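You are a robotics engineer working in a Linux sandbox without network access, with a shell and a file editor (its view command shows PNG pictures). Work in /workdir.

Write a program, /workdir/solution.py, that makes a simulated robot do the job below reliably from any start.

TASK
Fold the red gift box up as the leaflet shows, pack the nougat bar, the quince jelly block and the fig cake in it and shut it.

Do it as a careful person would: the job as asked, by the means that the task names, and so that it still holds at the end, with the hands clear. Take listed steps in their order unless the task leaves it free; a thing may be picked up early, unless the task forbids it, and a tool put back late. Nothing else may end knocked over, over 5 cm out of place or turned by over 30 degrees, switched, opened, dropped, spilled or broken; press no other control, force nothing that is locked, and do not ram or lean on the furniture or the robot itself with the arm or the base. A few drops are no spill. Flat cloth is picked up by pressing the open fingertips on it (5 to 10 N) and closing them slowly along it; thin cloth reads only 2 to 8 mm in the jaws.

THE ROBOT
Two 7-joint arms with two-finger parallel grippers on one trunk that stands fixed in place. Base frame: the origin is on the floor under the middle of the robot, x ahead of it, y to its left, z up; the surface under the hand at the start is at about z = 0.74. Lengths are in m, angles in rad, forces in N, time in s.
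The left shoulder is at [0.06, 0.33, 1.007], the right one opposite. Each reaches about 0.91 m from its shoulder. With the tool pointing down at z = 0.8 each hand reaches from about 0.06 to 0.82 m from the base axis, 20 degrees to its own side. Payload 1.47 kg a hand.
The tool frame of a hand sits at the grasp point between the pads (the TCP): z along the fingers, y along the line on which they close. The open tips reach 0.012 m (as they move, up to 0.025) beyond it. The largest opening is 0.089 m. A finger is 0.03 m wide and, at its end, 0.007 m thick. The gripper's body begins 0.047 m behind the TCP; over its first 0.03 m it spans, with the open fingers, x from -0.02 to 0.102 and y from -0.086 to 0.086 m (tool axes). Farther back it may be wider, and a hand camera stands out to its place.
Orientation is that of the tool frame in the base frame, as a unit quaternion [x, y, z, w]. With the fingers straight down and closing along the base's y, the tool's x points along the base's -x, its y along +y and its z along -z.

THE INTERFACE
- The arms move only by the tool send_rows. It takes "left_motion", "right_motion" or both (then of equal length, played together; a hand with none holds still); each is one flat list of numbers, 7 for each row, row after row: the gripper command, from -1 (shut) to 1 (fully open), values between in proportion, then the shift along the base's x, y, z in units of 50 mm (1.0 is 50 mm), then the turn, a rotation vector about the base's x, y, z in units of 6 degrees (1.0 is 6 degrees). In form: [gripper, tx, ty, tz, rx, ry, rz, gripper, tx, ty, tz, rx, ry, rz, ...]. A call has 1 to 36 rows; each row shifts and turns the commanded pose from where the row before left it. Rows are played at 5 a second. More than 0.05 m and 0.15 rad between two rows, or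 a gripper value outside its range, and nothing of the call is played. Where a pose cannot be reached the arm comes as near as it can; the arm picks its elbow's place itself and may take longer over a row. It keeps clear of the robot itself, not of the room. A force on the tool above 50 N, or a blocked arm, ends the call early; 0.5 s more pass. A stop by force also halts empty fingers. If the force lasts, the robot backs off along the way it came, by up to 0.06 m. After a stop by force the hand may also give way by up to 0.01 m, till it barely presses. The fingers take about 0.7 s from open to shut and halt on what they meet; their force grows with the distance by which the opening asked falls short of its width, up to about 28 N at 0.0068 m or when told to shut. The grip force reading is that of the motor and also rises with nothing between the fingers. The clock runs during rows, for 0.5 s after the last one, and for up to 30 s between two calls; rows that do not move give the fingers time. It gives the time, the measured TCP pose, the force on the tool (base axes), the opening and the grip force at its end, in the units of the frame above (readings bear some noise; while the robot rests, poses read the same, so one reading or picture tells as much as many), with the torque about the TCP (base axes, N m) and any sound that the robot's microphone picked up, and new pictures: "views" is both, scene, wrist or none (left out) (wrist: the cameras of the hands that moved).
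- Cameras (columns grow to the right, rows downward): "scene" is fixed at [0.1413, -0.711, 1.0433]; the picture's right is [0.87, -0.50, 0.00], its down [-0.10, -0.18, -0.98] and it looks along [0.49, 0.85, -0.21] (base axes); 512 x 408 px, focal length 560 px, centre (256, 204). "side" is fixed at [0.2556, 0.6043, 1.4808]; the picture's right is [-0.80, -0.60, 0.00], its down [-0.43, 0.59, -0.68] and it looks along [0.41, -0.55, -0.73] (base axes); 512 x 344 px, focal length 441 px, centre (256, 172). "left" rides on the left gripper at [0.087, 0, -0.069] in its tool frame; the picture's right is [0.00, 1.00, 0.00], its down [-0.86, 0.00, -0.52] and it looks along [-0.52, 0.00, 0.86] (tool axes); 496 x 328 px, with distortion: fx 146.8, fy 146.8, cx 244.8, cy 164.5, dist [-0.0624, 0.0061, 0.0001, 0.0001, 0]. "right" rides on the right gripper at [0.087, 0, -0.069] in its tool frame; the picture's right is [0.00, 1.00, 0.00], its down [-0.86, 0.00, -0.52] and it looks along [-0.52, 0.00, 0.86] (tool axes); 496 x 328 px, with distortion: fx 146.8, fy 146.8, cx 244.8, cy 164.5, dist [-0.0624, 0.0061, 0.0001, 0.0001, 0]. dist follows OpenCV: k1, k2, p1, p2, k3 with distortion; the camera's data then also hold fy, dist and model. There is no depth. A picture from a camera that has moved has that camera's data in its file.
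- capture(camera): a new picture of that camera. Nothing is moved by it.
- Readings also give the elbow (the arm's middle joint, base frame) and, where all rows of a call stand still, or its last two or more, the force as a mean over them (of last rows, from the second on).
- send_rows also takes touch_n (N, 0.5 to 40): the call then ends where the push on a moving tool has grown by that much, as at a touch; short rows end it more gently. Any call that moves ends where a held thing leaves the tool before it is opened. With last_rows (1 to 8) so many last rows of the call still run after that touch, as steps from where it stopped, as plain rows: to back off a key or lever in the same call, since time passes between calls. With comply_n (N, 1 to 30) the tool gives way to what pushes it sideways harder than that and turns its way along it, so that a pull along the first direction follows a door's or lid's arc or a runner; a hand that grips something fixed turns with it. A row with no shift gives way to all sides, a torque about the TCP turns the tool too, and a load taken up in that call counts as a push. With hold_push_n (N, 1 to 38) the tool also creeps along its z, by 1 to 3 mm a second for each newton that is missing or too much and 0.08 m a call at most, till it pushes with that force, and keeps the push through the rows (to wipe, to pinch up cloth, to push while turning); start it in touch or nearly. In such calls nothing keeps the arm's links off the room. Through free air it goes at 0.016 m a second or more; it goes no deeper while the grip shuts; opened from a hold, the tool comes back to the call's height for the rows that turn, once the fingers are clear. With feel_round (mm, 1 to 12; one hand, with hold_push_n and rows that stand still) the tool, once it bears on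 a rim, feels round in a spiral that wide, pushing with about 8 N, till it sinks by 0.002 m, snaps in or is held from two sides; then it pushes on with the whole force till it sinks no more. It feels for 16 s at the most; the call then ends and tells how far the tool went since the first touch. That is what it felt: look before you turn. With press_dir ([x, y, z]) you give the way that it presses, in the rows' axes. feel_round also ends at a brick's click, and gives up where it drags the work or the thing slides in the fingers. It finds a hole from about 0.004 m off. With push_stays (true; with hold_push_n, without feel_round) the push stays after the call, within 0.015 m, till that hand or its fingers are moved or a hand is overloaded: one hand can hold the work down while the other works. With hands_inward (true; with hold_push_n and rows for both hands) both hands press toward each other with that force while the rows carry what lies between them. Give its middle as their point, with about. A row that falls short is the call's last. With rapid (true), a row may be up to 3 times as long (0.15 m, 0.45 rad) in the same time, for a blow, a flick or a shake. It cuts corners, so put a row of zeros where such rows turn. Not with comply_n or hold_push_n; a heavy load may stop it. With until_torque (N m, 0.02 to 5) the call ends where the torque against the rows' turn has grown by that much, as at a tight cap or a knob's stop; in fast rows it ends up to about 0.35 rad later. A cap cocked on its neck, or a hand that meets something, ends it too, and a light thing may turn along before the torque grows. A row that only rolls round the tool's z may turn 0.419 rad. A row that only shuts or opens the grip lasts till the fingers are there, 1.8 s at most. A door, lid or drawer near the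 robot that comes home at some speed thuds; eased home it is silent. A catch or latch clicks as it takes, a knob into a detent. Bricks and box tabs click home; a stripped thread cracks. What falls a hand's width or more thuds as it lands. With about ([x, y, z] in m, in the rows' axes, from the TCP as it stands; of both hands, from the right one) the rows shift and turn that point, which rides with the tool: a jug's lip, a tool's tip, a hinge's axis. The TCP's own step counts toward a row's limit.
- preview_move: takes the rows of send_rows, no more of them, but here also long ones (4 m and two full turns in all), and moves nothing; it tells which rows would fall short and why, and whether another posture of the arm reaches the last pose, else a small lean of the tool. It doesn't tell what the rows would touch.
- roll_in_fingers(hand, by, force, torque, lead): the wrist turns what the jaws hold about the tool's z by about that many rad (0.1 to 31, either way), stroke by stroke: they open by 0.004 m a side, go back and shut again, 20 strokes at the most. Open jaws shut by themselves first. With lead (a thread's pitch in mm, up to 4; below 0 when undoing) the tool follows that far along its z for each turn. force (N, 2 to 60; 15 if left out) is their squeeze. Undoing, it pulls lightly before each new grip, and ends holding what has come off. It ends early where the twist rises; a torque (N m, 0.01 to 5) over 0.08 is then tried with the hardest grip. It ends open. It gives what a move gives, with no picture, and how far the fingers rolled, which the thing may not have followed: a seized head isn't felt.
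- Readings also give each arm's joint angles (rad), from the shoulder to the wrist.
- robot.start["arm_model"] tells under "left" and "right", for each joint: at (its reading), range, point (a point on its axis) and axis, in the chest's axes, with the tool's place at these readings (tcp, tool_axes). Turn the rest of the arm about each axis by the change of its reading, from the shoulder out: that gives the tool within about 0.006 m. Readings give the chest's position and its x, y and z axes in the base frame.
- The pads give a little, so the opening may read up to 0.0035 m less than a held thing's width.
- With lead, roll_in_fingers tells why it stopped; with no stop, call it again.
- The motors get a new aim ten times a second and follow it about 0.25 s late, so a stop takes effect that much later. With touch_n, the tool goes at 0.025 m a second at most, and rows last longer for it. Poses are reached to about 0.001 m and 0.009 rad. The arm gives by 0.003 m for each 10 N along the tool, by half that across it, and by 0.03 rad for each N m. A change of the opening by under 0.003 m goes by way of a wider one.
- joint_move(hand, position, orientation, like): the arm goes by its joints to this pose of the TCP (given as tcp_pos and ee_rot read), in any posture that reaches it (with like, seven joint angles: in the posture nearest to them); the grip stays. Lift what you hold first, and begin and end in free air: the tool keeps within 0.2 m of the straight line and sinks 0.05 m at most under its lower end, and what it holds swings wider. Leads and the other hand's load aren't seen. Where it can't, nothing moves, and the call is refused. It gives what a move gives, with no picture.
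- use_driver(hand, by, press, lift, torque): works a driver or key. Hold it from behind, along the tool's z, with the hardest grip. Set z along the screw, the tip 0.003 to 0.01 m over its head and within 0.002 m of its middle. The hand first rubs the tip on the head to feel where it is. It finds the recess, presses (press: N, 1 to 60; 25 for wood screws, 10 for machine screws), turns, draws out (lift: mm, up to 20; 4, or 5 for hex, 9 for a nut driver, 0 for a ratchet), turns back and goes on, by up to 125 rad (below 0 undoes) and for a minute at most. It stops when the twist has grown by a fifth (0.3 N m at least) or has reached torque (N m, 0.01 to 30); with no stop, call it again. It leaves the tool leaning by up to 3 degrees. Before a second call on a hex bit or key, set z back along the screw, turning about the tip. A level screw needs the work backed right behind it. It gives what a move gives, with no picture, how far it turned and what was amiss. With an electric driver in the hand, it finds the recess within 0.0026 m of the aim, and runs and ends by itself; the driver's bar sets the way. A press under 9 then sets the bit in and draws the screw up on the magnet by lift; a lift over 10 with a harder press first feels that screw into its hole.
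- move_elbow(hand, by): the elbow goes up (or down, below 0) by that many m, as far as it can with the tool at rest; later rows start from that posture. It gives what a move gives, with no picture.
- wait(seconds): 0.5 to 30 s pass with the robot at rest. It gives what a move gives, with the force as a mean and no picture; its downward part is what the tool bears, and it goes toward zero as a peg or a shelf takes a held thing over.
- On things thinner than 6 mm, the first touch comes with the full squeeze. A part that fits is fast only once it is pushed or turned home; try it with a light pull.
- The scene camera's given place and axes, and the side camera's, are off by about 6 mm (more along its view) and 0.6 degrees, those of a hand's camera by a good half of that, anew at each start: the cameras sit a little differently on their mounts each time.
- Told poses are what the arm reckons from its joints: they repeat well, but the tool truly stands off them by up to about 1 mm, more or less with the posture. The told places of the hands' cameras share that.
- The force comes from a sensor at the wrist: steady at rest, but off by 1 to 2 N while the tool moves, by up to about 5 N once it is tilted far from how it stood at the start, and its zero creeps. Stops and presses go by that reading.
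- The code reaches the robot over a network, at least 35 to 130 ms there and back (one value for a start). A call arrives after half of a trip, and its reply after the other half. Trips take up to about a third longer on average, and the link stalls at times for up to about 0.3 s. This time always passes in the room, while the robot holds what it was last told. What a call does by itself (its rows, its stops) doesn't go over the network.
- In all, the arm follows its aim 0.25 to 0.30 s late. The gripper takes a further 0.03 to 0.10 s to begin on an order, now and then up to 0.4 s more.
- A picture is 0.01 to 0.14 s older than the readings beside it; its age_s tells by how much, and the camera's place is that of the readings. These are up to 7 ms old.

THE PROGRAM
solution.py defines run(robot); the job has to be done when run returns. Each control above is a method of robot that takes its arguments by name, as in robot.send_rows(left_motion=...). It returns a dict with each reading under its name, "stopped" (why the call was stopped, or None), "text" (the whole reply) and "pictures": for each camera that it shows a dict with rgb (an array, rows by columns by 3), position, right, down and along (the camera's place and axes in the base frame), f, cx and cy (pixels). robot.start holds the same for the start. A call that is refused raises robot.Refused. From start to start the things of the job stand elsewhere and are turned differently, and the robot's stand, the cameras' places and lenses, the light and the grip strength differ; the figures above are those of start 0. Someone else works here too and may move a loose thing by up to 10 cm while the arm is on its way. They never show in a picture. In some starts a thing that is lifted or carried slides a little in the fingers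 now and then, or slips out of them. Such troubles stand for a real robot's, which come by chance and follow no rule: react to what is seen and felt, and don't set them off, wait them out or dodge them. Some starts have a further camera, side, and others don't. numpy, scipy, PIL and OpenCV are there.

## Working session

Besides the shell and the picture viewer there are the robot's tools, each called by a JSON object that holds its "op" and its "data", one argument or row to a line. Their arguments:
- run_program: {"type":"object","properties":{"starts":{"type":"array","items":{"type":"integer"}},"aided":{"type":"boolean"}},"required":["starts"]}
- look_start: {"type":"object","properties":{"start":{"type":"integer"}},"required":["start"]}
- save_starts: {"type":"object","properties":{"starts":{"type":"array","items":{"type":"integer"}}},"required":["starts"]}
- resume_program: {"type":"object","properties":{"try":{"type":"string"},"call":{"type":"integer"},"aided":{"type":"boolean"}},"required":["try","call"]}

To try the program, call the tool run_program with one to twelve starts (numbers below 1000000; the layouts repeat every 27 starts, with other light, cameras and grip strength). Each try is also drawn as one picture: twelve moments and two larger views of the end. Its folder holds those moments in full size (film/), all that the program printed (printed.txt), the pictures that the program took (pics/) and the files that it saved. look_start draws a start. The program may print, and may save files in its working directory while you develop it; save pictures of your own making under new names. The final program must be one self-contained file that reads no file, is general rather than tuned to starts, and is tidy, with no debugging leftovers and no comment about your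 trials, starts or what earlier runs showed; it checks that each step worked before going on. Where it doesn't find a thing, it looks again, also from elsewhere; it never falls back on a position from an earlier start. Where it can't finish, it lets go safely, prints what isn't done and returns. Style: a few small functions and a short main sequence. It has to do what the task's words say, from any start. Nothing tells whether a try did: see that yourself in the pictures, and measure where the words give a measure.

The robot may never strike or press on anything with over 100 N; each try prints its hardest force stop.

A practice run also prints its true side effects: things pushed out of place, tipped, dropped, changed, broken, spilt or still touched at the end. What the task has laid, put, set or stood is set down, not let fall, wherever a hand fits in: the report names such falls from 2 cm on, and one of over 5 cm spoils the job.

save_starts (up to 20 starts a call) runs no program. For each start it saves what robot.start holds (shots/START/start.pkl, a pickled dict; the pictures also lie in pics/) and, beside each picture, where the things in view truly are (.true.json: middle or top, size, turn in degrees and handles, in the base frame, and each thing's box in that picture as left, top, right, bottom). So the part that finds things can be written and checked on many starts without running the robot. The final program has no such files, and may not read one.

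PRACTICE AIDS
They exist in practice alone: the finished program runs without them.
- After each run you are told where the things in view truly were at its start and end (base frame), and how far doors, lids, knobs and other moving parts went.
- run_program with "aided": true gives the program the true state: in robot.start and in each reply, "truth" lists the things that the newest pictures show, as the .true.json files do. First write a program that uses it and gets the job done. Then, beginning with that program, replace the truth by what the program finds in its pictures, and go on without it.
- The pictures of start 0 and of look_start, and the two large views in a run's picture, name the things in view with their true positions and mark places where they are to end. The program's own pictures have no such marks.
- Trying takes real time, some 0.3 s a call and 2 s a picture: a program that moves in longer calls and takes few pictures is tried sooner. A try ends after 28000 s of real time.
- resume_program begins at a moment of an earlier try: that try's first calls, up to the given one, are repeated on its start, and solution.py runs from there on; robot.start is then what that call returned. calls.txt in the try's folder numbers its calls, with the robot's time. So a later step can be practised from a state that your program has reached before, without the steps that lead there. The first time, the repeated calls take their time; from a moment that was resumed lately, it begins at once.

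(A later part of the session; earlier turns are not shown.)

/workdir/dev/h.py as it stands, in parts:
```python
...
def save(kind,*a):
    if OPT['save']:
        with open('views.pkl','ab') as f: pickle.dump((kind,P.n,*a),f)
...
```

{"op": "run_program", "data": {
  "starts": [154,155,156,157],
  "aided": false
}}

```text
start 154: the program ran to its end; ended at 1129 s after 533 calls; force stops 0; side effects: none; picture: runs/067_start154/film.png
truly, at the start (base frame, m): red gift box middle [0.542, 0.004, 0.741], turned -87.0 degrees; nougat bar middle [0.613, -0.344, 0.748], turned -136.0 degrees; red gift box inside top [0.546, 0.005, 0.743], turned -87.0 degrees; quince jelly block middle [0.483, -0.289, 0.748], turned -101.0 degrees; fig cake middle [0.697, 0.207, 0.748], turned 116.0 degrees; red gift box left front ear middle [0.46, 0.1, 0.741], turned to -0.0 degrees (shut 90.0, open 0.0); red gift box left wall top middle [0.533, 0.154, 0.741], turned to -0.0 degrees (shut 90.0, open 0.0); red gift box left inner wall middle [0.531, 0.188, 0.741], turned to -0.0 degrees (shut 90.0, open 0.0); red gift box left outer wall middle [0.535, 0.119, 0.741], turned to -0.0 degrees (shut 90.0, open 0.0); red gift box front wall middle [0.465, 0.0, 0.741], turned to 0.0 degrees (shut 90.0, open 0.0); red gift box left back ear middle [0.612, 0.109, 0.741], turned to 0.0 degrees (shut 90.0, open 0.0); cross head middle [0.575, 0.345, 0.753], turned 135.0 degrees; red gift box right front ear middle [0.472, -0.1, 0.741], turned to -0.0 degrees (shut 90.0, open 0.0); red gift box back wall middle [0.62, 0.009, 0.741], turned to -0.0 degrees (shut 90.0, open 0.0); red gift box right inner wall middle [0.553, -0.179, 0.741], turned to -0.0 degrees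 (shut 90.0, open 0.0); red gift box right wall top middle [0.551, -0.145, 0.741], turned to -0.0 degrees (shut 90.0, open 0.0)
truly, at the end (base frame, m): red gift box middle [0.458, -0.065, 0.741], turned -90.0 degrees; nougat bar middle [0.443, -0.067, 0.751], turned 91.0 degrees; red gift box inside top [0.462, -0.065, 0.743], turned -90.0 degrees; quince jelly block middle [0.481, -0.097, 0.751], turned 89.0 degrees; fig cake middle [0.482, -0.03, 0.751], turned 90.0 degrees; red gift box left wall top middle [0.458, 0.015, 0.804], turned to 94.4 degrees (shut 90.0, open 0.0); red gift box left lid wing middle [0.461, 0.007, 0.779], turned to 89.0 degrees (shut 90.0, open 0.0); red gift box left outer wall middle [0.458, 0.018, 0.773], turned to 89.6 degrees (shut 90.0, open 0.0); red gift box left front ear middle [0.429, 0.015, 0.773], turned to 89.4 degrees (shut 90.0, open 0.0); red gift box left inner wall middle [0.458, 0.011, 0.773], turned to 85.0 degrees (shut 90.0, open 0.0); red gift box left back ear middle [0.484, 0.015, 0.771], turned to 89.4 degrees (shut 90.0, open 0.0); red gift box lid middle [0.459, -0.065, 0.802], turned to 92.7 degrees (shut 90.0, open 0.0); red gift box tuck flap middle [0.414, -0.065, 0.772], turned to 86.6 degrees (shut 90.0, open 0.0); red gift box front wall middle [0.409, -0.065, 0.773], turned to 85.0 degrees (shut 90.0, open 0.0); red gift box back wall middle [0.504, -0.066, 0.773], turned to 90.2 degrees (shut 90.0, open 0.0); red gift box right wall top middle [0.458, -0.146, 0.804], turned to 94.5 degrees (shut 90.0, open 0.0)
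truly, parts that move: red gift box left front ear turns from 90 (shut) to 0 (open) degrees: -0 at the start, -13.9 to 163.4 on the way, 89.4 at the end; red gift box left wall top turns from 90 (shut) to 0 (open) degrees: -0 at the start, -0 to 97.5 on the way, 94.4 at the end; red gift box left inner wall turns from 90 (shut) to 0 (open) degrees: -0 at the start, -0 to 110.8 on the way, 85 at the end; red gift box left outer wall turns from 90 (shut) to 0 (open) degrees: -0 at the start, -0.1 to 90.9 on the way, 89.6 at the end; red gift box front wall turns from 90 (shut) to 0 (open) degrees: 0 at the start, -0.2 to 141.6 on the way, 85 at the end; red gift box left back ear turns from 90 (shut) to 0 (open) degrees: 0 at the start, -22 to 158.4 on the way, 89.4 at the end; red gift box right front ear turns from 90 (shut) to 0 (open) degrees: -0 at the start, -13.9 to 163.2 on the way, 89.4 at the end; red gift box back wall turns from 90 (shut) to 0 (open) degrees: -0 at the start, -0 to 145.8 on the way, 90.2 at the end
Done: sliding the blank into reach.
Done: folding the long walls.
Done: folding the sides.
Done: packing the sweets.
Done: folding the flaps of the lid.
Done: shutting the lid.

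start 155: the program ran to its end; ended at 1121 s after 555 calls; force stops 0; side effects: none; picture: runs/067_start155/film.png
truly, at the start (base frame, m): red gift box middle [0.49, 0.013, 0.741], turned -80.0 degrees; nougat bar middle [0.569, -0.296, 0.748], turned 19.0 degrees; red gift box inside top [0.493, 0.013, 0.743], turned -80.0 degrees; quince jelly block middle [0.701, -0.159, 0.748], turned 60.0 degrees; fig cake middle [0.788, 0.195, 0.748], turned 177.0 degrees; red gift box left wall top middle [0.465, 0.16, 0.741], turned to -0.0 degrees (shut 90.0, open 0.0); red gift box left inner wall middle [0.459, 0.194, 0.741], turned to -0.0 degrees (shut 90.0, open 0.0); red gift box left outer wall middle [0.47, 0.126, 0.741], turned to -0.0 degrees (shut 90.0, open 0.0); red gift box left front ear middle [0.398, 0.099, 0.741], turned to -0.0 degrees (shut 90.0, open 0.0); red gift box left back ear middle [0.548, 0.124, 0.741], turned to 0.0 degrees (shut 90.0, open 0.0); red gift box front wall middle [0.413, 0.0, 0.741], turned to -0.0 degrees (shut 90.0, open 0.0); red gift box right inner wall middle [0.52, -0.169, 0.741], turned to -0.0 degrees (shut 90.0, open 0.0); red gift box back wall middle [0.567, 0.026, 0.741], turned to -0.0 degrees (shut 90.0, open 0.0); red gift box left lid wing middle [0.625, 0.132, 0.741], turned to 0.0 degrees (shut 90.0, open 0.0); red gift box right wall top middle [0.514, -0.135, 0.741], turned to -0.0 degrees (shut 90.0, open 0.0); red gift box right front ear middle [0.431, -0.099, 0.741], turned to -0.0 degrees (shut 90.0, open 0.0)
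truly, at the end (base frame, m): red gift box middle [0.453, 0.08, 0.741], turned -86.0 degrees; red gift box inside top [0.457, 0.08, 0.743], turned -86.0 degrees; quince jelly block middle [0.48, 0.049, 0.751], turned 94.0 degrees; fig cake middle [0.475, 0.118, 0.751], turned -86.0 degrees; red gift box right wall top middle [0.459, 0.0, 0.805], turned to 89.6 degrees (shut 90.0, open 0.0); red gift box right lid wing middle [0.461, 0.008, 0.779], turned to 89.0 degrees (shut 90.0, open 0.0); red gift box right outer wall middle [0.459, -0.003, 0.773], turned to 89.5 degrees (shut 90.0, open 0.0); red gift box right front ear middle [0.43, -0.002, 0.773], turned to 89.3 degrees (shut 90.0, open 0.0); red gift box right inner wall middle [0.459, 0.004, 0.774], turned to 89.7 degrees (shut 90.0, open 0.0); red gift box lid middle [0.454, 0.08, 0.802], turned to 92.4 degrees (shut 90.0, open 0.0); red gift box tuck flap middle [0.41, 0.077, 0.772], turned to 86.9 degrees (shut 90.0, open 0.0); red gift box front wall middle [0.404, 0.076, 0.773], turned to 84.6 degrees (shut 90.0, open 0.0); red gift box back wall middle [0.499, 0.083, 0.773], turned to 90.5 degrees (shut 90.0, open 0.0); red gift box left wall top middle [0.448, 0.16, 0.804], turned to 94.7 degrees (shut 90.0, open 0.0); red gift box left lid wing middle [0.451, 0.152, 0.779], turned to 89.0 degrees (shut 90.0, open 0.0); red gift box left outer wall middle [0.447, 0.163, 0.773], turned to 89.6 degrees (shut 90.0, open 0.0)
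truly, parts that move: red gift box left wall top turns from 90 (shut) to 0 (open) degrees: -0 at the start, -0.1 to 97 on the way, 94.7 at the end; red gift box left inner wall turns from 90 (shut) to 0 (open) degrees: -0 at the start, -0.1 to 100.5 on the way, 84.6 at the end; red gift box left outer wall turns from 90 (shut) to 0 (open) degrees: -0 at the start, -0.1 to 90.9 on the way, 89.6 at the end; red gift box left front ear turns from 90 (shut) to 0 (open) degrees: -0 at the start, -21.6 to 161.7 on the way, 89.3 at the end; red gift box left back ear turns from 90 (shut) to 0 (open) degrees: 0 at the start, -23.3 to 159.5 on the way, 89.4 at the end; red gift box front wall turns from 90 (shut) to 0 (open) degrees: -0 at the start, -0.4 to 144.2 on the way, 84.6 at the end; red gift box right inner wall turns from 90 (shut) to 0 (open) degrees: -0 at the start, -0 to 101 on the way, 89.7 at the end; red gift box back wall turns from 90 (shut) to 0 (open) degrees: -0 at the start, -0 to 146.2 on the way, 90.5 at the end
Done: sliding the blank into reach.
Done: folding the long walls.
Done: folding the sides.
Not done yet: packing the fig cake.
Not done yet: packing the fig cake.
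Done: packing the sweets.
Done: folding the flaps of the lid.
Done: shutting the lid.

start 156: the program ran to its end; ended at 1070 s after 514 calls; force stops 0; side effects: none; picture: runs/067_start156/film.png
truly, at the start (base frame, m): red gift box middle [0.539, 0.074, 0.741], turned -93.0 degrees; nougat bar middle [0.654, -0.19, 0.748], turned 42.0 degrees; red gift box inside top [0.543, 0.074, 0.743], turned -93.0 degrees; quince jelly block middle [0.651, -0.1, 0.748], turned 165.0 degrees; fig cake middle [0.585, 0.335, 0.748], turned 134.0 degrees; red gift box right inner wall middle [0.53, -0.11, 0.741], turned to -0.0 degrees (shut 90.0, open 0.0); red gift box right wall top middle [0.532, -0.076, 0.741], turned to -0.0 degrees (shut 90.0, open 0.0); red gift box right front ear middle [0.458, -0.023, 0.741], turned to -0.0 degrees (shut 90.0, open 0.0); red gift box right outer wall middle [0.533, -0.041, 0.741], turned to -0.0 degrees (shut 90.0, open 0.0); red gift box left front ear middle [0.467, 0.178, 0.741], turned to -0.0 degrees (shut 90.0, open 0.0); red gift box left wall top middle [0.546, 0.224, 0.741], turned to -0.0 degrees (shut 90.0, open 0.0); red gift box left outer wall middle [0.544, 0.189, 0.741], turned to -0.0 degrees (shut 90.0, open 0.0); red gift box right back ear middle [0.61, -0.03, 0.741], turned to 0.0 degrees (shut 90.0, open 0.0); red gift box left inner wall middle [0.547, 0.258, 0.741], turned to -0.0 degrees (shut 90.0, open 0.0); short peg middle [0.521, -0.4, 0.778], turned 90.0 degrees; red gift box front wall middle [0.461, 0.078, 0.741], turned to 0.0 degrees (shut 90.0, open 0.0)
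truly, at the end (base frame, m): red gift box middle [0.449, 0.073, 0.741], turned -92.0 degrees; nougat bar middle [0.435, 0.073, 0.751], turned -93.0 degrees; red gift box inside top [0.453, 0.072, 0.743], turned -92.0 degrees; quince jelly block middle [0.473, 0.04, 0.751], turned 87.0 degrees; fig cake middle [0.475, 0.107, 0.751], turned 88.0 degrees; red gift box right wall top middle [0.446, -0.008, 0.804], turned to 94.1 degrees (shut 90.0, open 0.0); red gift box right lid wing middle [0.45, 0.0, 0.779], turned to 89.0 degrees (shut 90.0, open 0.0); red gift box right outer wall middle [0.446, -0.011, 0.773], turned to 89.6 degrees (shut 90.0, open 0.0); red gift box right front ear middle [0.418, -0.007, 0.773], turned to 89.4 degrees (shut 90.0, open 0.0); red gift box right inner wall middle [0.446, -0.004, 0.773], turned to 85.2 degrees (shut 90.0, open 0.0); red gift box right back ear middle [0.472, -0.008, 0.771], turned to 89.4 degrees (shut 90.0, open 0.0); red gift box lid middle [0.45, 0.073, 0.802], turned to 92.8 degrees (shut 90.0, open 0.0); red gift box tuck flap middle [0.406, 0.074, 0.772], turned to 86.6 degrees (shut 90.0, open 0.0); red gift box front wall middle [0.401, 0.074, 0.773], turned to 86.4 degrees (shut 90.0, open 0.0); red gift box back wall middle [0.495, 0.071, 0.773], turned to 90.2 degrees (shut 90.0, open 0.0); red gift box left wall top middle [0.452, 0.153, 0.804], turned to 94.5 degrees (shut 90.0, open 0.0)
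truly, parts that move: red gift box right inner wall turns from 90 (shut) to 0 (open) degrees: -0 at the start, -0 to 110 on the way, 85.2 at the end; red gift box right wall top turns from 90 (shut) to 0 (open) degrees: -0 at the start, -0 to 97.8 on the way, 94.1 at the end; red gift box right front ear turns from 90 (shut) to 0 (open) degrees: -0 at the start, -15 to 162 on the way, 89.4 at the end; red gift box right outer wall turns from 90 (shut) to 0 (open) degrees: -0 at the start, -0.1 to 90.7 on the way, 89.6 at the end; red gift box left front ear turns from 90 (shut) to 0 (open) degrees: -0 at the start, -15 to 165.9 on the way, 89.4 at the end; red gift box left wall top turns from 90 (shut) to 0 (open) degrees: -0 at the start, -0.2 to 97.8 on the way, 94.5 at the end; red gift box left outer wall turns from 90 (shut) to 0 (open) degrees: -0 at the start, -0.1 to 90.8 on the way, 89.6 at the end; red gift box right back ear turns from 90 (shut) to 0 (open) degrees: 0 at the start, -23.2 to 158.2 on the way, 89.4 at the end
Done: sliding the blank into reach.
Done: folding the long walls.
Done: folding the sides.
Done: packing the sweets.
Done: folding the flaps of the lid.
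Done: shutting the lid.

start 157: the program ran to its end; ended at 1134 s after 558 calls; force stops 0; side effects: none; picture: runs/067_start157/film.png
truly, at the start (base frame, m): red gift box middle [0.483, 0.034, 0.741], turned -79.0 degrees; nougat bar middle [0.588, -0.172, 0.748], turned 105.0 degrees; red gift box inside top [0.487, 0.035, 0.743], turned -79.0 degrees; quince jelly block middle [0.405, -0.161, 0.748], turned 23.0 degrees; fig cake middle [0.628, 0.272, 0.748], turned -79.0 degrees; red gift box left wall top middle [0.455, 0.181, 0.741], turned to -0.0 degrees (shut 90.0, open 0.0); red gift box left outer wall middle [0.462, 0.147, 0.741], turned to -0.0 degrees (shut 90.0, open 0.0); red gift box left inner wall middle [0.449, 0.214, 0.741], turned to -0.0 degrees (shut 90.0, open 0.0); red gift box left front ear middle [0.39, 0.118, 0.741], turned to -0.0 degrees (shut 90.0, open 0.0); red gift box left back ear middle [0.54, 0.146, 0.741], turned to 0.0 degrees (shut 90.0, open 0.0); red gift box right inner wall middle [0.517, -0.147, 0.741], turned to -0.0 degrees (shut 90.0, open 0.0); red gift box front wall middle [0.407, 0.019, 0.741], turned to 0.0 degrees (shut 90.0, open 0.0); red gift box right front ear middle [0.427, -0.079, 0.741], turned to -0.0 degrees (shut 90.0, open 0.0); red gift box right wall top middle [0.511, -0.113, 0.741], turned to -0.0 degrees (shut 90.0, open 0.0); red gift box back wall middle [0.56, 0.048, 0.741], turned to -0.0 degrees (shut 90.0, open 0.0); red gift box right outer wall middle [0.505, -0.079, 0.741], turned to -0.0 degrees (shut 90.0, open 0.0)
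truly, at the end (base frame, m): red gift box middle [0.447, 0.073, 0.741], turned -92.0 degrees; nougat bar middle [0.433, 0.073, 0.751], turned -93.0 degrees; red gift box inside top [0.451, 0.073, 0.743], turned -92.0 degrees; quince jelly block middle [0.471, 0.039, 0.751], turned -93.0 degrees; fig cake middle [0.472, 0.108, 0.751], turned -92.0 degrees; red gift box right wall top middle [0.444, -0.007, 0.804], turned to 94.6 degrees (shut 90.0, open 0.0); red gift box right lid wing middle [0.447, 0.001, 0.779], turned to 89.0 degrees (shut 90.0, open 0.0); red gift box right outer wall middle [0.444, -0.01, 0.773], turned to 89.6 degrees (shut 90.0, open 0.0); red gift box right front ear middle [0.415, -0.006, 0.773], turned to 89.4 degrees (shut 90.0, open 0.0); red gift box right inner wall middle [0.444, -0.003, 0.773], turned to 84.8 degrees (shut 90.0, open 0.0); red gift box right back ear middle [0.47, -0.007, 0.771], turned to 89.4 degrees (shut 90.0, open 0.0); red gift box lid middle [0.448, 0.073, 0.802], turned to 92.4 degrees (shut 90.0, open 0.0); red gift box tuck flap middle [0.403, 0.075, 0.772], turned to 87.1 degrees (shut 90.0, open 0.0); red gift box front wall middle [0.398, 0.075, 0.773], turned to 85.8 degrees (shut 90.0, open 0.0); red gift box back wall middle [0.493, 0.072, 0.773], turned to 90.6 degrees (shut 90.0, open 0.0); red gift box left wall top middle [0.449, 0.154, 0.804], turned to 94.5 degrees (shut 90.0, open 0.0)
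truly, parts that move: red gift box left wall top turns from 90 (shut) to 0 (open) degrees: -0 at the start, -0 to 97.8 on the way, 94.5 at the end; red gift box left outer wall turns from 90 (shut) to 0 (open) degrees: -0 at the start, -0.1 to 90.9 on the way, 89.6 at the end; red gift box left inner wall turns from 90 (shut) to 0 (open) degrees: -0 at the start, -0 to 101.1 on the way, 84.8 at the end; red gift box left front ear turns from 90 (shut) to 0 (open) degrees: -0 at the start, -12.8 to 165.5 on the way, 89.4 at the end; red gift box left back ear turns from 90 (shut) to 0 (open) degrees: 0 at the start, -23.8 to 162.7 on the way, 89.4 at the end; red gift box right inner wall turns from 90 (shut) to 0 (open) degrees: -0 at the start, -0 to 109.7 on the way, 84.8 at the end; red gift box front wall turns from 90 (shut) to 0 (open) degrees: 0 at the start, 0 to 141.1 on the way, 85.8 at the end; red gift box right front ear turns from 90 (shut) to 0 (open) degrees: -0 at the start, -12.8 to 161 on the way, 89.4 at the end
Done: sliding the blank into reach.
Done: folding the long walls.
Done: folding the sides.
Done: packing the sweets.
Done: folding the flaps of the lid.
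Done: shutting the lid.
```

View /workdir/runs/067_start155/film.png

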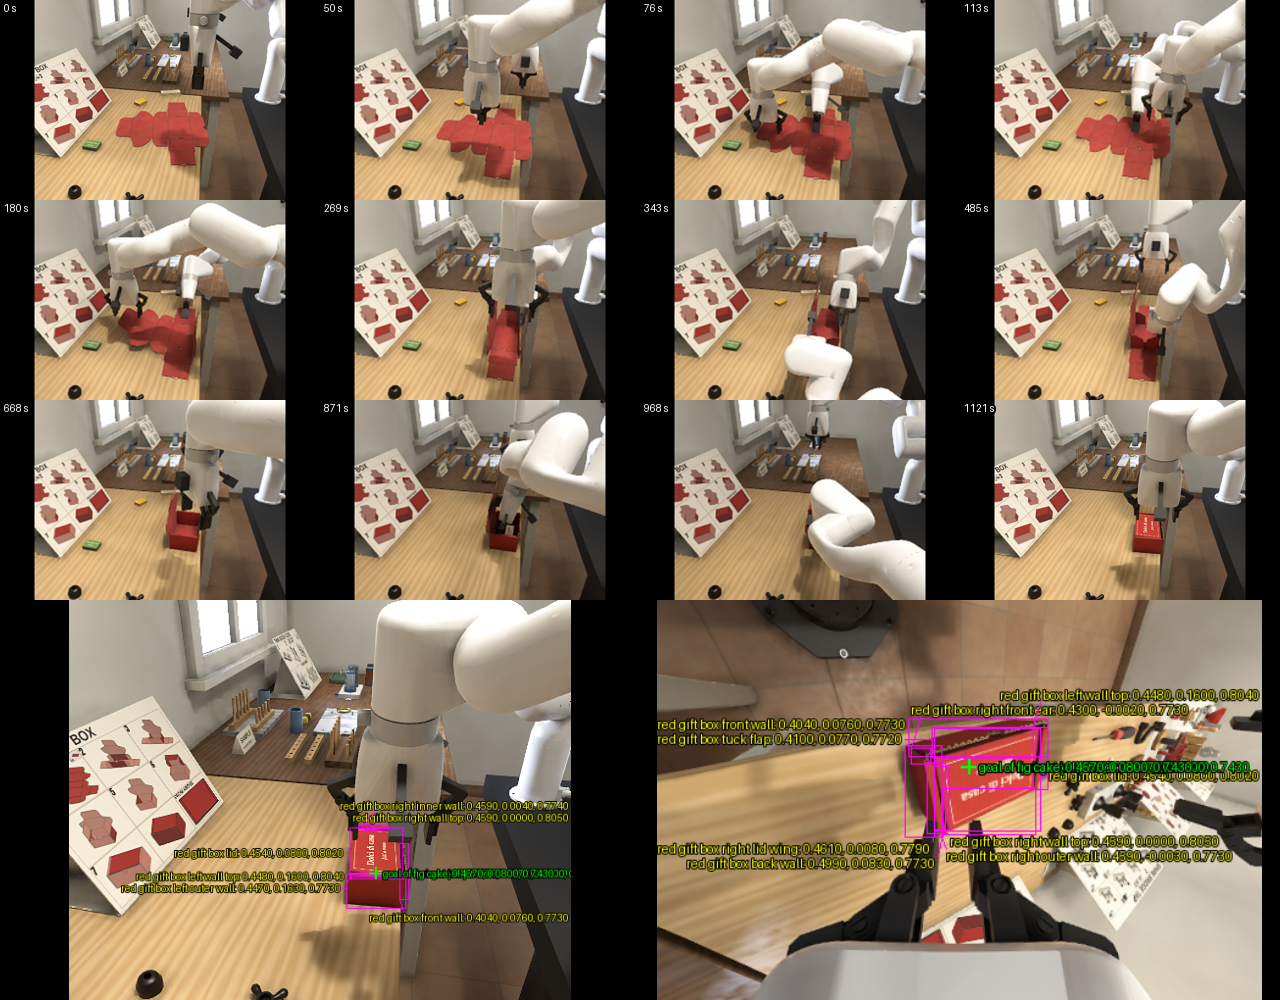

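```bash
cd /workdir && ls runs/067_start155 runs/067_start155/film && ls runs/067_start155/pics | tail -20
```

```text
runs/067_start155:
calls.txt
film
film.png
pics
printed.txt
solution.py

runs/067_start155/film:
00_0s.png
01_50s.png
02_76s.png
03_113s.png
04_180s.png
05_269s.png
06_343s.png
07_485s.png
08_668s.png
09_871s.png
10_968s.png
11_1121s.png
496_left.json
496_left.png
503_left.json
503_left.png
504_right.json
504_right.png
520_right.json
520_right.png
540_right.json
540_right.png
552_right.json
552_right.png
566_left.json
566_left.png
578_left.json
578_left.png
598_left.json
598_left.png
608_left.json
608_left.png
```

```bash
cd /workdir && python3 - <<'E'
from PIL import Image
d='runs/067_start155/pics/'
n=['503_left','504_right','520_right','540_right','552_right','566_left']
W=Image.new('RGB',(496*3,328*2))
for i,k in enumerate(n): W.paste(Image.open(d+k+'.png').convert('RGB'),(496*(i%3),328*(i//3)))
W.save('/tmp/v155.png')
E
```

```text
(no output)
```

View /tmp/v155.png

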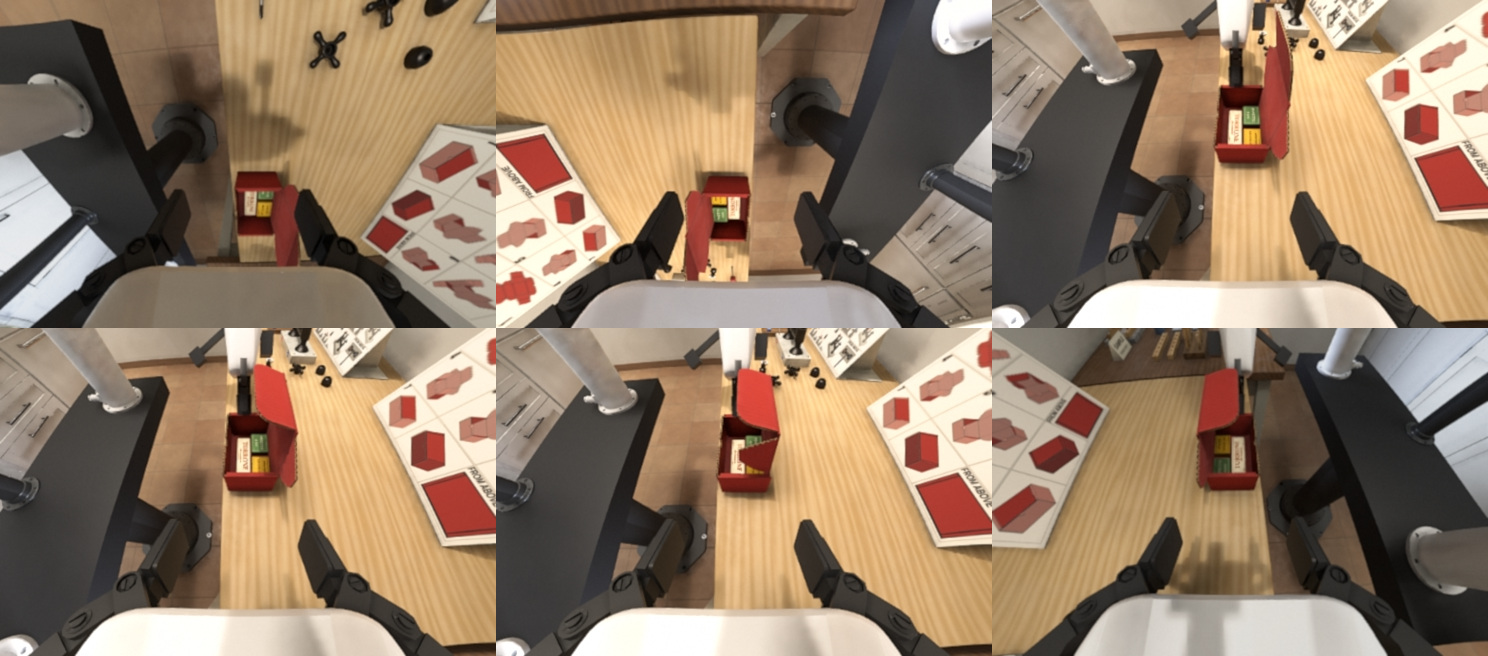

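{"op": "run_program", "data": {
  "starts": [158,159,160,161],
  "aided": false
}}

```text
start 158: the program ran to its end; ended at 1161 s after 560 calls; force stops 0; side effects: none; picture: runs/068_start158/film.png
truly, at the start (base frame, m): red gift box middle [0.526, -0.019, 0.741], turned -110.0 degrees; nougat bar middle [0.6, -0.29, 0.748], turned -154.0 degrees; red gift box inside top [0.53, -0.021, 0.743], turned -110.0 degrees; quince jelly block middle [0.73, -0.228, 0.748], turned 132.0 degrees; fig cake middle [0.457, 0.199, 0.748], turned -83.0 degrees; red gift box right inner wall middle [0.464, -0.192, 0.741], turned to -0.0 degrees (shut 90.0, open 0.0); red gift box right wall top middle [0.475, -0.16, 0.741], turned to -0.0 degrees (shut 90.0, open 0.0); red gift box right outer wall middle [0.487, -0.127, 0.741], turned to -0.0 degrees (shut 90.0, open 0.0); red gift box right front ear middle [0.42, -0.088, 0.741], turned to -0.0 degrees (shut 90.0, open 0.0); red gift box left front ear middle [0.488, 0.101, 0.741], turned to -0.0 degrees (shut 90.0, open 0.0); red gift box right back ear middle [0.564, -0.139, 0.741], turned to 0.0 degrees (shut 90.0, open 0.0); red gift box front wall middle [0.453, 0.007, 0.741], turned to 0.0 degrees (shut 90.0, open 0.0); red gift box left outer wall middle [0.565, 0.089, 0.741], turned to -0.0 degrees (shut 90.0, open 0.0); red gift box right lid wing middle [0.638, -0.16, 0.741], turned to 0.0 degrees (shut 90.0, open 0.0); red gift box left wall top middle [0.576, 0.122, 0.741], turned to -0.0 degrees (shut 90.0, open 0.0); red gift box back wall middle [0.599, -0.046, 0.741], turned to -0.0 degrees (shut 90.0, open 0.0)
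truly, at the end (base frame, m): red gift box middle [0.456, -0.07, 0.741], turned -89.0 degrees; nougat bar middle [0.441, -0.071, 0.751], turned 92.0 degrees; red gift box inside top [0.46, -0.07, 0.743], turned -89.0 degrees; quince jelly block middle [0.481, -0.104, 0.751], turned -90.0 degrees; fig cake middle [0.48, -0.035, 0.751], turned -89.0 degrees; red gift box left wall top middle [0.454, 0.01, 0.804], turned to 94.5 degrees (shut 90.0, open 0.0); red gift box left lid wing middle [0.457, 0.002, 0.779], turned to 89.0 degrees (shut 90.0, open 0.0); red gift box left outer wall middle [0.454, 0.013, 0.773], turned to 89.6 degrees (shut 90.0, open 0.0); red gift box left front ear middle [0.426, 0.01, 0.773], turned to 89.4 degrees (shut 90.0, open 0.0); red gift box left inner wall middle [0.455, 0.006, 0.773], turned to 84.8 degrees (shut 90.0, open 0.0); red gift box left back ear middle [0.48, 0.01, 0.771], turned to 89.4 degrees (shut 90.0, open 0.0); red gift box lid middle [0.456, -0.07, 0.802], turned to 92.1 degrees (shut 90.0, open 0.0); red gift box tuck flap middle [0.412, -0.071, 0.772], turned to 87.4 degrees (shut 90.0, open 0.0); red gift box front wall middle [0.407, -0.071, 0.773], turned to 85.9 degrees (shut 90.0, open 0.0); red gift box back wall middle [0.502, -0.069, 0.773], turned to 90.9 degrees (shut 90.0, open 0.0); red gift box right wall top middle [0.457, -0.15, 0.804], turned to 94.2 degrees (shut 90.0, open 0.0)
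truly, parts that move: red gift box right inner wall turns from 90 (shut) to 0 (open) degrees: -0 at the start, -0 to 110.5 on the way, 85.1 at the end; red gift box right wall top turns from 90 (shut) to 0 (open) degrees: -0 at the start, -0 to 96.7 on the way, 94.2 at the end; red gift box right outer wall turns from 90 (shut) to 0 (open) degrees: -0 at the start, -0.1 to 91 on the way, 89.6 at the end; red gift box right front ear turns from 90 (shut) to 0 (open) degrees: -0 at the start, -19.5 to 163.7 on the way, 89.4 at the end; red gift box left front ear turns from 90 (shut) to 0 (open) degrees: -0 at the start, -19.5 to 164.3 on the way, 89.4 at the end; red gift box right back ear turns from 90 (shut) to 0 (open) degrees: 0 at the start, -21.1 to 164.2 on the way, 89.4 at the end; red gift box front wall turns from 90 (shut) to 0 (open) degrees: 0 at the start, -0.8 to 143.5 on the way, 85.9 at the end; red gift box left outer wall turns from 90 (shut) to 0 (open) degrees: -0 at the start, -0.1 to 90.9 on the way, 89.6 at the end
Done: sliding the blank into reach.
Done: folding the long walls.
Done: folding the sides.
Not done yet: packing the quince jelly block.
Done: packing the sweets.
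Done: folding the flaps of the lid.
Done: shutting the lid.

start 159: the program ran to its end; ended at 1052 s after 514 calls; force stops 0; side effects: none; picture: runs/068_start159/film.png
truly, at the start (base frame, m): red gift box middle [0.494, 0.076, 0.741], turned -73.0 degrees; nougat bar middle [0.727, -0.14, 0.748], turned -50.0 degrees; red gift box inside top [0.498, 0.077, 0.743], turned -73.0 degrees; quince jelly block middle [0.611, -0.177, 0.748], turned -89.0 degrees; fig cake middle [0.624, 0.369, 0.748], turned 4.0 degrees; red gift box left wall top middle [0.451, 0.22, 0.741], turned to -0.0 degrees (shut 90.0, open 0.0); red gift box left inner wall middle [0.442, 0.252, 0.741], turned to -0.0 degrees (shut 90.0, open 0.0); red gift box left outer wall middle [0.461, 0.186, 0.741], turned to -0.0 degrees (shut 90.0, open 0.0); red gift box left front ear middle [0.392, 0.15, 0.741], turned to -0.0 degrees (shut 90.0, open 0.0); red gift box left back ear middle [0.539, 0.194, 0.741], turned to 0.0 degrees (shut 90.0, open 0.0); red gift box front wall middle [0.42, 0.054, 0.741], turned to 0.0 degrees (shut 90.0, open 0.0); red gift box right front ear middle [0.449, -0.042, 0.741], turned to -0.0 degrees (shut 90.0, open 0.0); red gift box back wall middle [0.569, 0.099, 0.741], turned to -0.0 degrees (shut 90.0, open 0.0); red gift box left lid wing middle [0.614, 0.211, 0.741], turned to 0.0 degrees (shut 90.0, open 0.0); red gift box right wall top middle [0.537, -0.067, 0.741], turned to -0.0 degrees (shut 90.0, open 0.0); red gift box right outer wall middle [0.527, -0.034, 0.741], turned to -0.0 degrees (shut 90.0, open 0.0)
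truly, at the end (base frame, m): red gift box middle [0.455, 0.08, 0.741], turned -90.0 degrees; nougat bar middle [0.441, 0.08, 0.751], turned -90.0 degrees; red gift box inside top [0.459, 0.08, 0.743], turned -90.0 degrees; fig cake middle [0.479, 0.115, 0.751], turned -91.0 degrees; red gift box right wall top middle [0.454, 0.0, 0.804], turned to 94.2 degrees (shut 90.0, open 0.0); red gift box right lid wing middle [0.457, 0.007, 0.779], turned to 89.0 degrees (shut 90.0, open 0.0); red gift box right outer wall middle [0.454, -0.004, 0.773], turned to 89.6 degrees (shut 90.0, open 0.0); red gift box right front ear middle [0.426, 0.0, 0.773], turned to 89.4 degrees (shut 90.0, open 0.0); red gift box right inner wall middle [0.454, 0.003, 0.773], turned to 85.2 degrees (shut 90.0, open 0.0); red gift box right back ear middle [0.48, 0.0, 0.771], turned to 89.4 degrees (shut 90.0, open 0.0); red gift box lid middle [0.456, 0.08, 0.802], turned to 92.4 degrees (shut 90.0, open 0.0); red gift box tuck flap middle [0.411, 0.08, 0.772], turned to 87.1 degrees (shut 90.0, open 0.0); red gift box front wall middle [0.406, 0.08, 0.773], turned to 86.2 degrees (shut 90.0, open 0.0); red gift box back wall middle [0.501, 0.08, 0.773], turned to 90.6 degrees (shut 90.0, open 0.0); red gift box left wall top middle [0.455, 0.16, 0.804], turned to 94.5 degrees (shut 90.0, open 0.0); red gift box left lid wing middle [0.458, 0.152, 0.779], turned to 89.1 degrees (shut 90.0, open 0.0)
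truly, parts that move: red gift box left wall top turns from 90 (shut) to 0 (open) degrees: -0 at the start, -0 to 96 on the way, 94.5 at the end; red gift box left inner wall turns from 90 (shut) to 0 (open) degrees: -0 at the start, -0 to 110.7 on the way, 84.8 at the end; red gift box left outer wall turns from 90 (shut) to 0 (open) degrees: -0 at the start, -0.1 to 90.8 on the way, 89.6 at the end; red gift box left front ear turns from 90 (shut) to 0 (open) degrees: -0 at the start, -22.1 to 162.7 on the way, 89.4 at the end; red gift box left back ear turns from 90 (shut) to 0 (open) degrees: 0 at the start, -21.4 to 159.7 on the way, 89.4 at the end; red gift box front wall turns from 90 (shut) to 0 (open) degrees: 0 at the start, 0 to 144.4 on the way, 86.2 at the end; red gift box right front ear turns from 90 (shut) to 0 (open) degrees: -0 at the start, -21.5 to 163.7 on the way, 89.4 at the end; red gift box back wall turns from 90 (shut) to 0 (open) degrees: -0 at the start, -0 to 145.5 on the way, 90.6 at the end
Done: sliding the blank into reach.
Done: folding the long walls.
Done: folding the sides.
Done: packing the sweets.
Done: folding the flaps of the lid.
Done: shutting the lid.

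start 160: the program ran to its end; ended at 1142 s after 532 calls; force stops 0; side effects: none; picture: runs/068_start160/film.png
truly, at the start (base frame, m): red gift box middle [0.537, 0.136, 0.741], turned -87.0 degrees; nougat bar middle [0.734, -0.128, 0.748], turned -15.0 degrees; red gift box inside top [0.541, 0.137, 0.743], turned -87.0 degrees; quince jelly block middle [0.672, -0.052, 0.748], turned 16.0 degrees; fig cake middle [0.65, 0.353, 0.748], turned 90.0 degrees; red gift box left front ear middle [0.455, 0.232, 0.741], turned to -0.0 degrees (shut 90.0, open 0.0); red gift box left wall top middle [0.528, 0.286, 0.741], turned to -0.0 degrees (shut 90.0, open 0.0); red gift box left inner wall middle [0.527, 0.32, 0.741], turned to -0.0 degrees (shut 90.0, open 0.0); red gift box left outer wall middle [0.53, 0.251, 0.741], turned to -0.0 degrees (shut 90.0, open 0.0); red gift box right inner wall middle [0.547, -0.047, 0.741], turned to -0.0 degrees (shut 90.0, open 0.0); red gift box front wall middle [0.459, 0.132, 0.741], turned to 0.0 degrees (shut 90.0, open 0.0); red gift box right wall top middle [0.545, -0.013, 0.741], turned to -0.0 degrees (shut 90.0, open 0.0); red gift box left back ear middle [0.607, 0.241, 0.741], turned to 0.0 degrees (shut 90.0, open 0.0); red gift box right front ear middle [0.466, 0.032, 0.741], turned to -0.0 degrees (shut 90.0, open 0.0); red gift box right outer wall middle [0.543, 0.022, 0.741], turned to -0.0 degrees (shut 90.0, open 0.0); short peg middle [0.571, -0.35, 0.778], turned 90.0 degrees
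truly, at the end (base frame, m): red gift box middle [0.462, 0.106, 0.741], turned -90.0 degrees; nougat bar middle [0.449, 0.103, 0.751], turned -89.0 degrees; red gift box inside top [0.466, 0.106, 0.743], turned -90.0 degrees; quince jelly block middle [0.486, 0.075, 0.751], turned -90.0 degrees; fig cake middle [0.487, 0.141, 0.751], turned -90.0 degrees; red gift box right wall top middle [0.463, 0.026, 0.804], turned to 94.2 degrees (shut 90.0, open 0.0); red gift box right lid wing middle [0.466, 0.034, 0.779], turned to 89.0 degrees (shut 90.0, open 0.0); red gift box right outer wall middle [0.463, 0.022, 0.773], turned to 89.6 degrees (shut 90.0, open 0.0); red gift box right front ear middle [0.434, 0.026, 0.773], turned to 89.3 degrees (shut 90.0, open 0.0); red gift box right inner wall middle [0.463, 0.029, 0.773], turned to 85.1 degrees (shut 90.0, open 0.0); red gift box right back ear middle [0.489, 0.026, 0.771], turned to 89.4 degrees (shut 90.0, open 0.0); red gift box lid middle [0.463, 0.106, 0.802], turned to 92.2 degrees (shut 90.0, open 0.0); red gift box tuck flap middle [0.419, 0.106, 0.772], turned to 87.2 degrees (shut 90.0, open 0.0); red gift box front wall middle [0.413, 0.106, 0.773], turned to 84.6 degrees (shut 90.0, open 0.0); red gift box back wall middle [0.509, 0.106, 0.773], turned to 90.8 degrees (shut 90.0, open 0.0); red gift box left wall top middle [0.462, 0.186, 0.804], turned to 94.6 degrees (shut 90.0, open 0.0)
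truly, parts that move: red gift box left front ear turns from 90 (shut) to 0 (open) degrees: -0 at the start, -27.9 to 160.5 on the way, 89.4 at the end; red gift box left wall top turns from 90 (shut) to 0 (open) degrees: -0 at the start, -0 to 95.8 on the way, 94.6 at the end; red gift box left inner wall turns from 90 (shut) to 0 (open) degrees: -0 at the start, -0 to 109.4 on the way, 84.7 at the end; red gift box left outer wall turns from 90 (shut) to 0 (open) degrees: -0 at the start, -0.1 to 90.9 on the way, 89.6 at the end; red gift box right inner wall turns from 90 (shut) to 0 (open) degrees: -0 at the start, -0 to 103.1 on the way, 85.1 at the end; red gift box front wall turns from 90 (shut) to 0 (open) degrees: 0 at the start, -0.3 to 146.9 on the way, 84.6 at the end; red gift box right wall top turns from 90 (shut) to 0 (open) degrees: -0 at the start, -0 to 96.6 on the way, 94.2 at the end; red gift box left back ear turns from 90 (shut) to 0 (open) degrees: 0 at the start, -19.7 to 159.5 on the way, 89.4 at the end
Done: sliding the blank into reach.
Done: folding the long walls.
Done: folding the sides.
Not done yet: packing the fig cake.
Done: packing the sweets.
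Done: folding the flaps of the lid.
Done: shutting the lid.

start 161: the program ran to its end; ended at 1248 s after 626 calls; force stops 0; side effects: none; picture: runs/068_start161/film.png
truly, at the start (base frame, m): red gift box middle [0.581, 0.016, 0.741], turned -76.0 degrees; nougat bar middle [0.686, -0.241, 0.748], turned -77.0 degrees; red gift box inside top [0.585, 0.017, 0.743], turned -76.0 degrees; quince jelly block middle [0.534, -0.198, 0.748], turned -158.0 degrees; fig cake middle [0.688, 0.247, 0.748], turned -129.0 degrees; red gift box left front ear middle [0.483, 0.095, 0.741], turned to -0.0 degrees (shut 90.0, open 0.0); red gift box left inner wall middle [0.538, 0.195, 0.741], turned to -0.0 degrees (shut 90.0, open 0.0); red gift box left wall top middle [0.546, 0.162, 0.741], turned to -0.0 degrees (shut 90.0, open 0.0); red gift box left outer wall middle [0.554, 0.128, 0.741], turned to -0.0 degrees (shut 90.0, open 0.0); red gift box front wall middle [0.506, -0.002, 0.741], turned to 0.0 degrees (shut 90.0, open 0.0); red gift box left back ear middle [0.632, 0.131, 0.741], turned to 0.0 degrees (shut 90.0, open 0.0); cross head middle [0.575, 0.345, 0.753], turned 135.0 degrees; red gift box back wall middle [0.657, 0.035, 0.741], turned to -0.0 degrees (shut 90.0, open 0.0); red gift box left lid wing middle [0.708, 0.145, 0.741], turned to 0.0 degrees (shut 90.0, open 0.0); finial nut middle [0.55, 0.43, 0.756], turned 90.0 degrees; red gift box right front ear middle [0.531, -0.099, 0.741], turned to -0.0 degrees (shut 90.0, open 0.0)
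truly, at the end (base frame, m): red gift box middle [0.447, -0.073, 0.741], turned -94.0 degrees; nougat bar middle [0.431, -0.074, 0.751], turned 87.0 degrees; red gift box inside top [0.451, -0.074, 0.743], turned -94.0 degrees; quince jelly block middle [0.467, -0.107, 0.751], turned 86.0 degrees; fig cake middle [0.474, -0.039, 0.751], turned -94.0 degrees; red gift box left lid wing middle [0.448, -0.001, 0.813], turned to 88.3 degrees (shut 90.0, open 0.0); red gift box left wall top middle [0.452, 0.007, 0.805], turned to 88.8 degrees (shut 90.0, open 0.0); red gift box tuck flap middle [0.394, -0.07, 0.849], turned to 55.9 degrees (shut 90.0, open 0.0); red gift box lid middle [0.456, -0.074, 0.831], turned to 52.2 degrees (shut 90.0, open 0.0); red gift box left outer wall middle [0.453, 0.01, 0.773], turned to 89.6 degrees (shut 90.0, open 0.0); red gift box left inner wall middle [0.452, 0.003, 0.774], turned to 90.5 degrees (shut 90.0, open 0.0); red gift box left front ear middle [0.425, 0.008, 0.772], turned to 89.4 degrees (shut 90.0, open 0.0); red gift box left back ear middle [0.478, 0.005, 0.771], turned to 89.4 degrees (shut 90.0, open 0.0); red gift box right lid wing middle [0.438, -0.146, 0.813], turned to 88.8 degrees (shut 90.0, open 0.0); red gift box right wall top middle [0.441, -0.153, 0.804], turned to 94.6 degrees (shut 90.0, open 0.0); red gift box front wall middle [0.399, -0.07, 0.773], turned to 87.8 degrees (shut 90.0, open 0.0)
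truly, parts that move: red gift box left front ear turns from 90 (shut) to 0 (open) degrees: -0 at the start, -22.4 to 160 on the way, 89.4 at the end; red gift box left inner wall turns from 90 (shut) to 0 (open) degrees: -0 at the start, -0 to 110.2 on the way, 90.5 at the end; red gift box left wall top turns from 90 (shut) to 0 (open) degrees: -0 at the start, -0 to 97.7 on the way, 88.8 at the end; red gift box left outer wall turns from 90 (shut) to 0 (open) degrees: -0 at the start, -0.1 to 90.6 on the way, 89.6 at the end; red gift box front wall turns from 90 (shut) to 0 (open) degrees: 0 at the start, -0.5 to 145 on the way, 87.8 at the end; red gift box left back ear turns from 90 (shut) to 0 (open) degrees: 0 at the start, -22.6 to 156.9 on the way, 89.4 at the end; red gift box back wall turns from 90 (shut) to 0 (open) degrees: -0 at the start, -0 to 146 on the way, 91.2 at the end; red gift box left lid wing turns from 90 (shut) to 0 (open) degrees: 0 at the start, -13.2 to 147.3 on the way, 88.3 at the end
Done: sliding the blank into reach.
Done: folding the long walls.
Done: folding the sides.
Not done yet: packing the quince jelly block.
Not done yet: packing the fig cake.
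Done: packing the sweets.
Done: folding the flaps of the lid.
Not done yet: shutting the lid.
Not done yet: shutting the lid.
Not done yet: shutting the lid.
Gave up at shutting the lid. Not done: shutting the lid.
```

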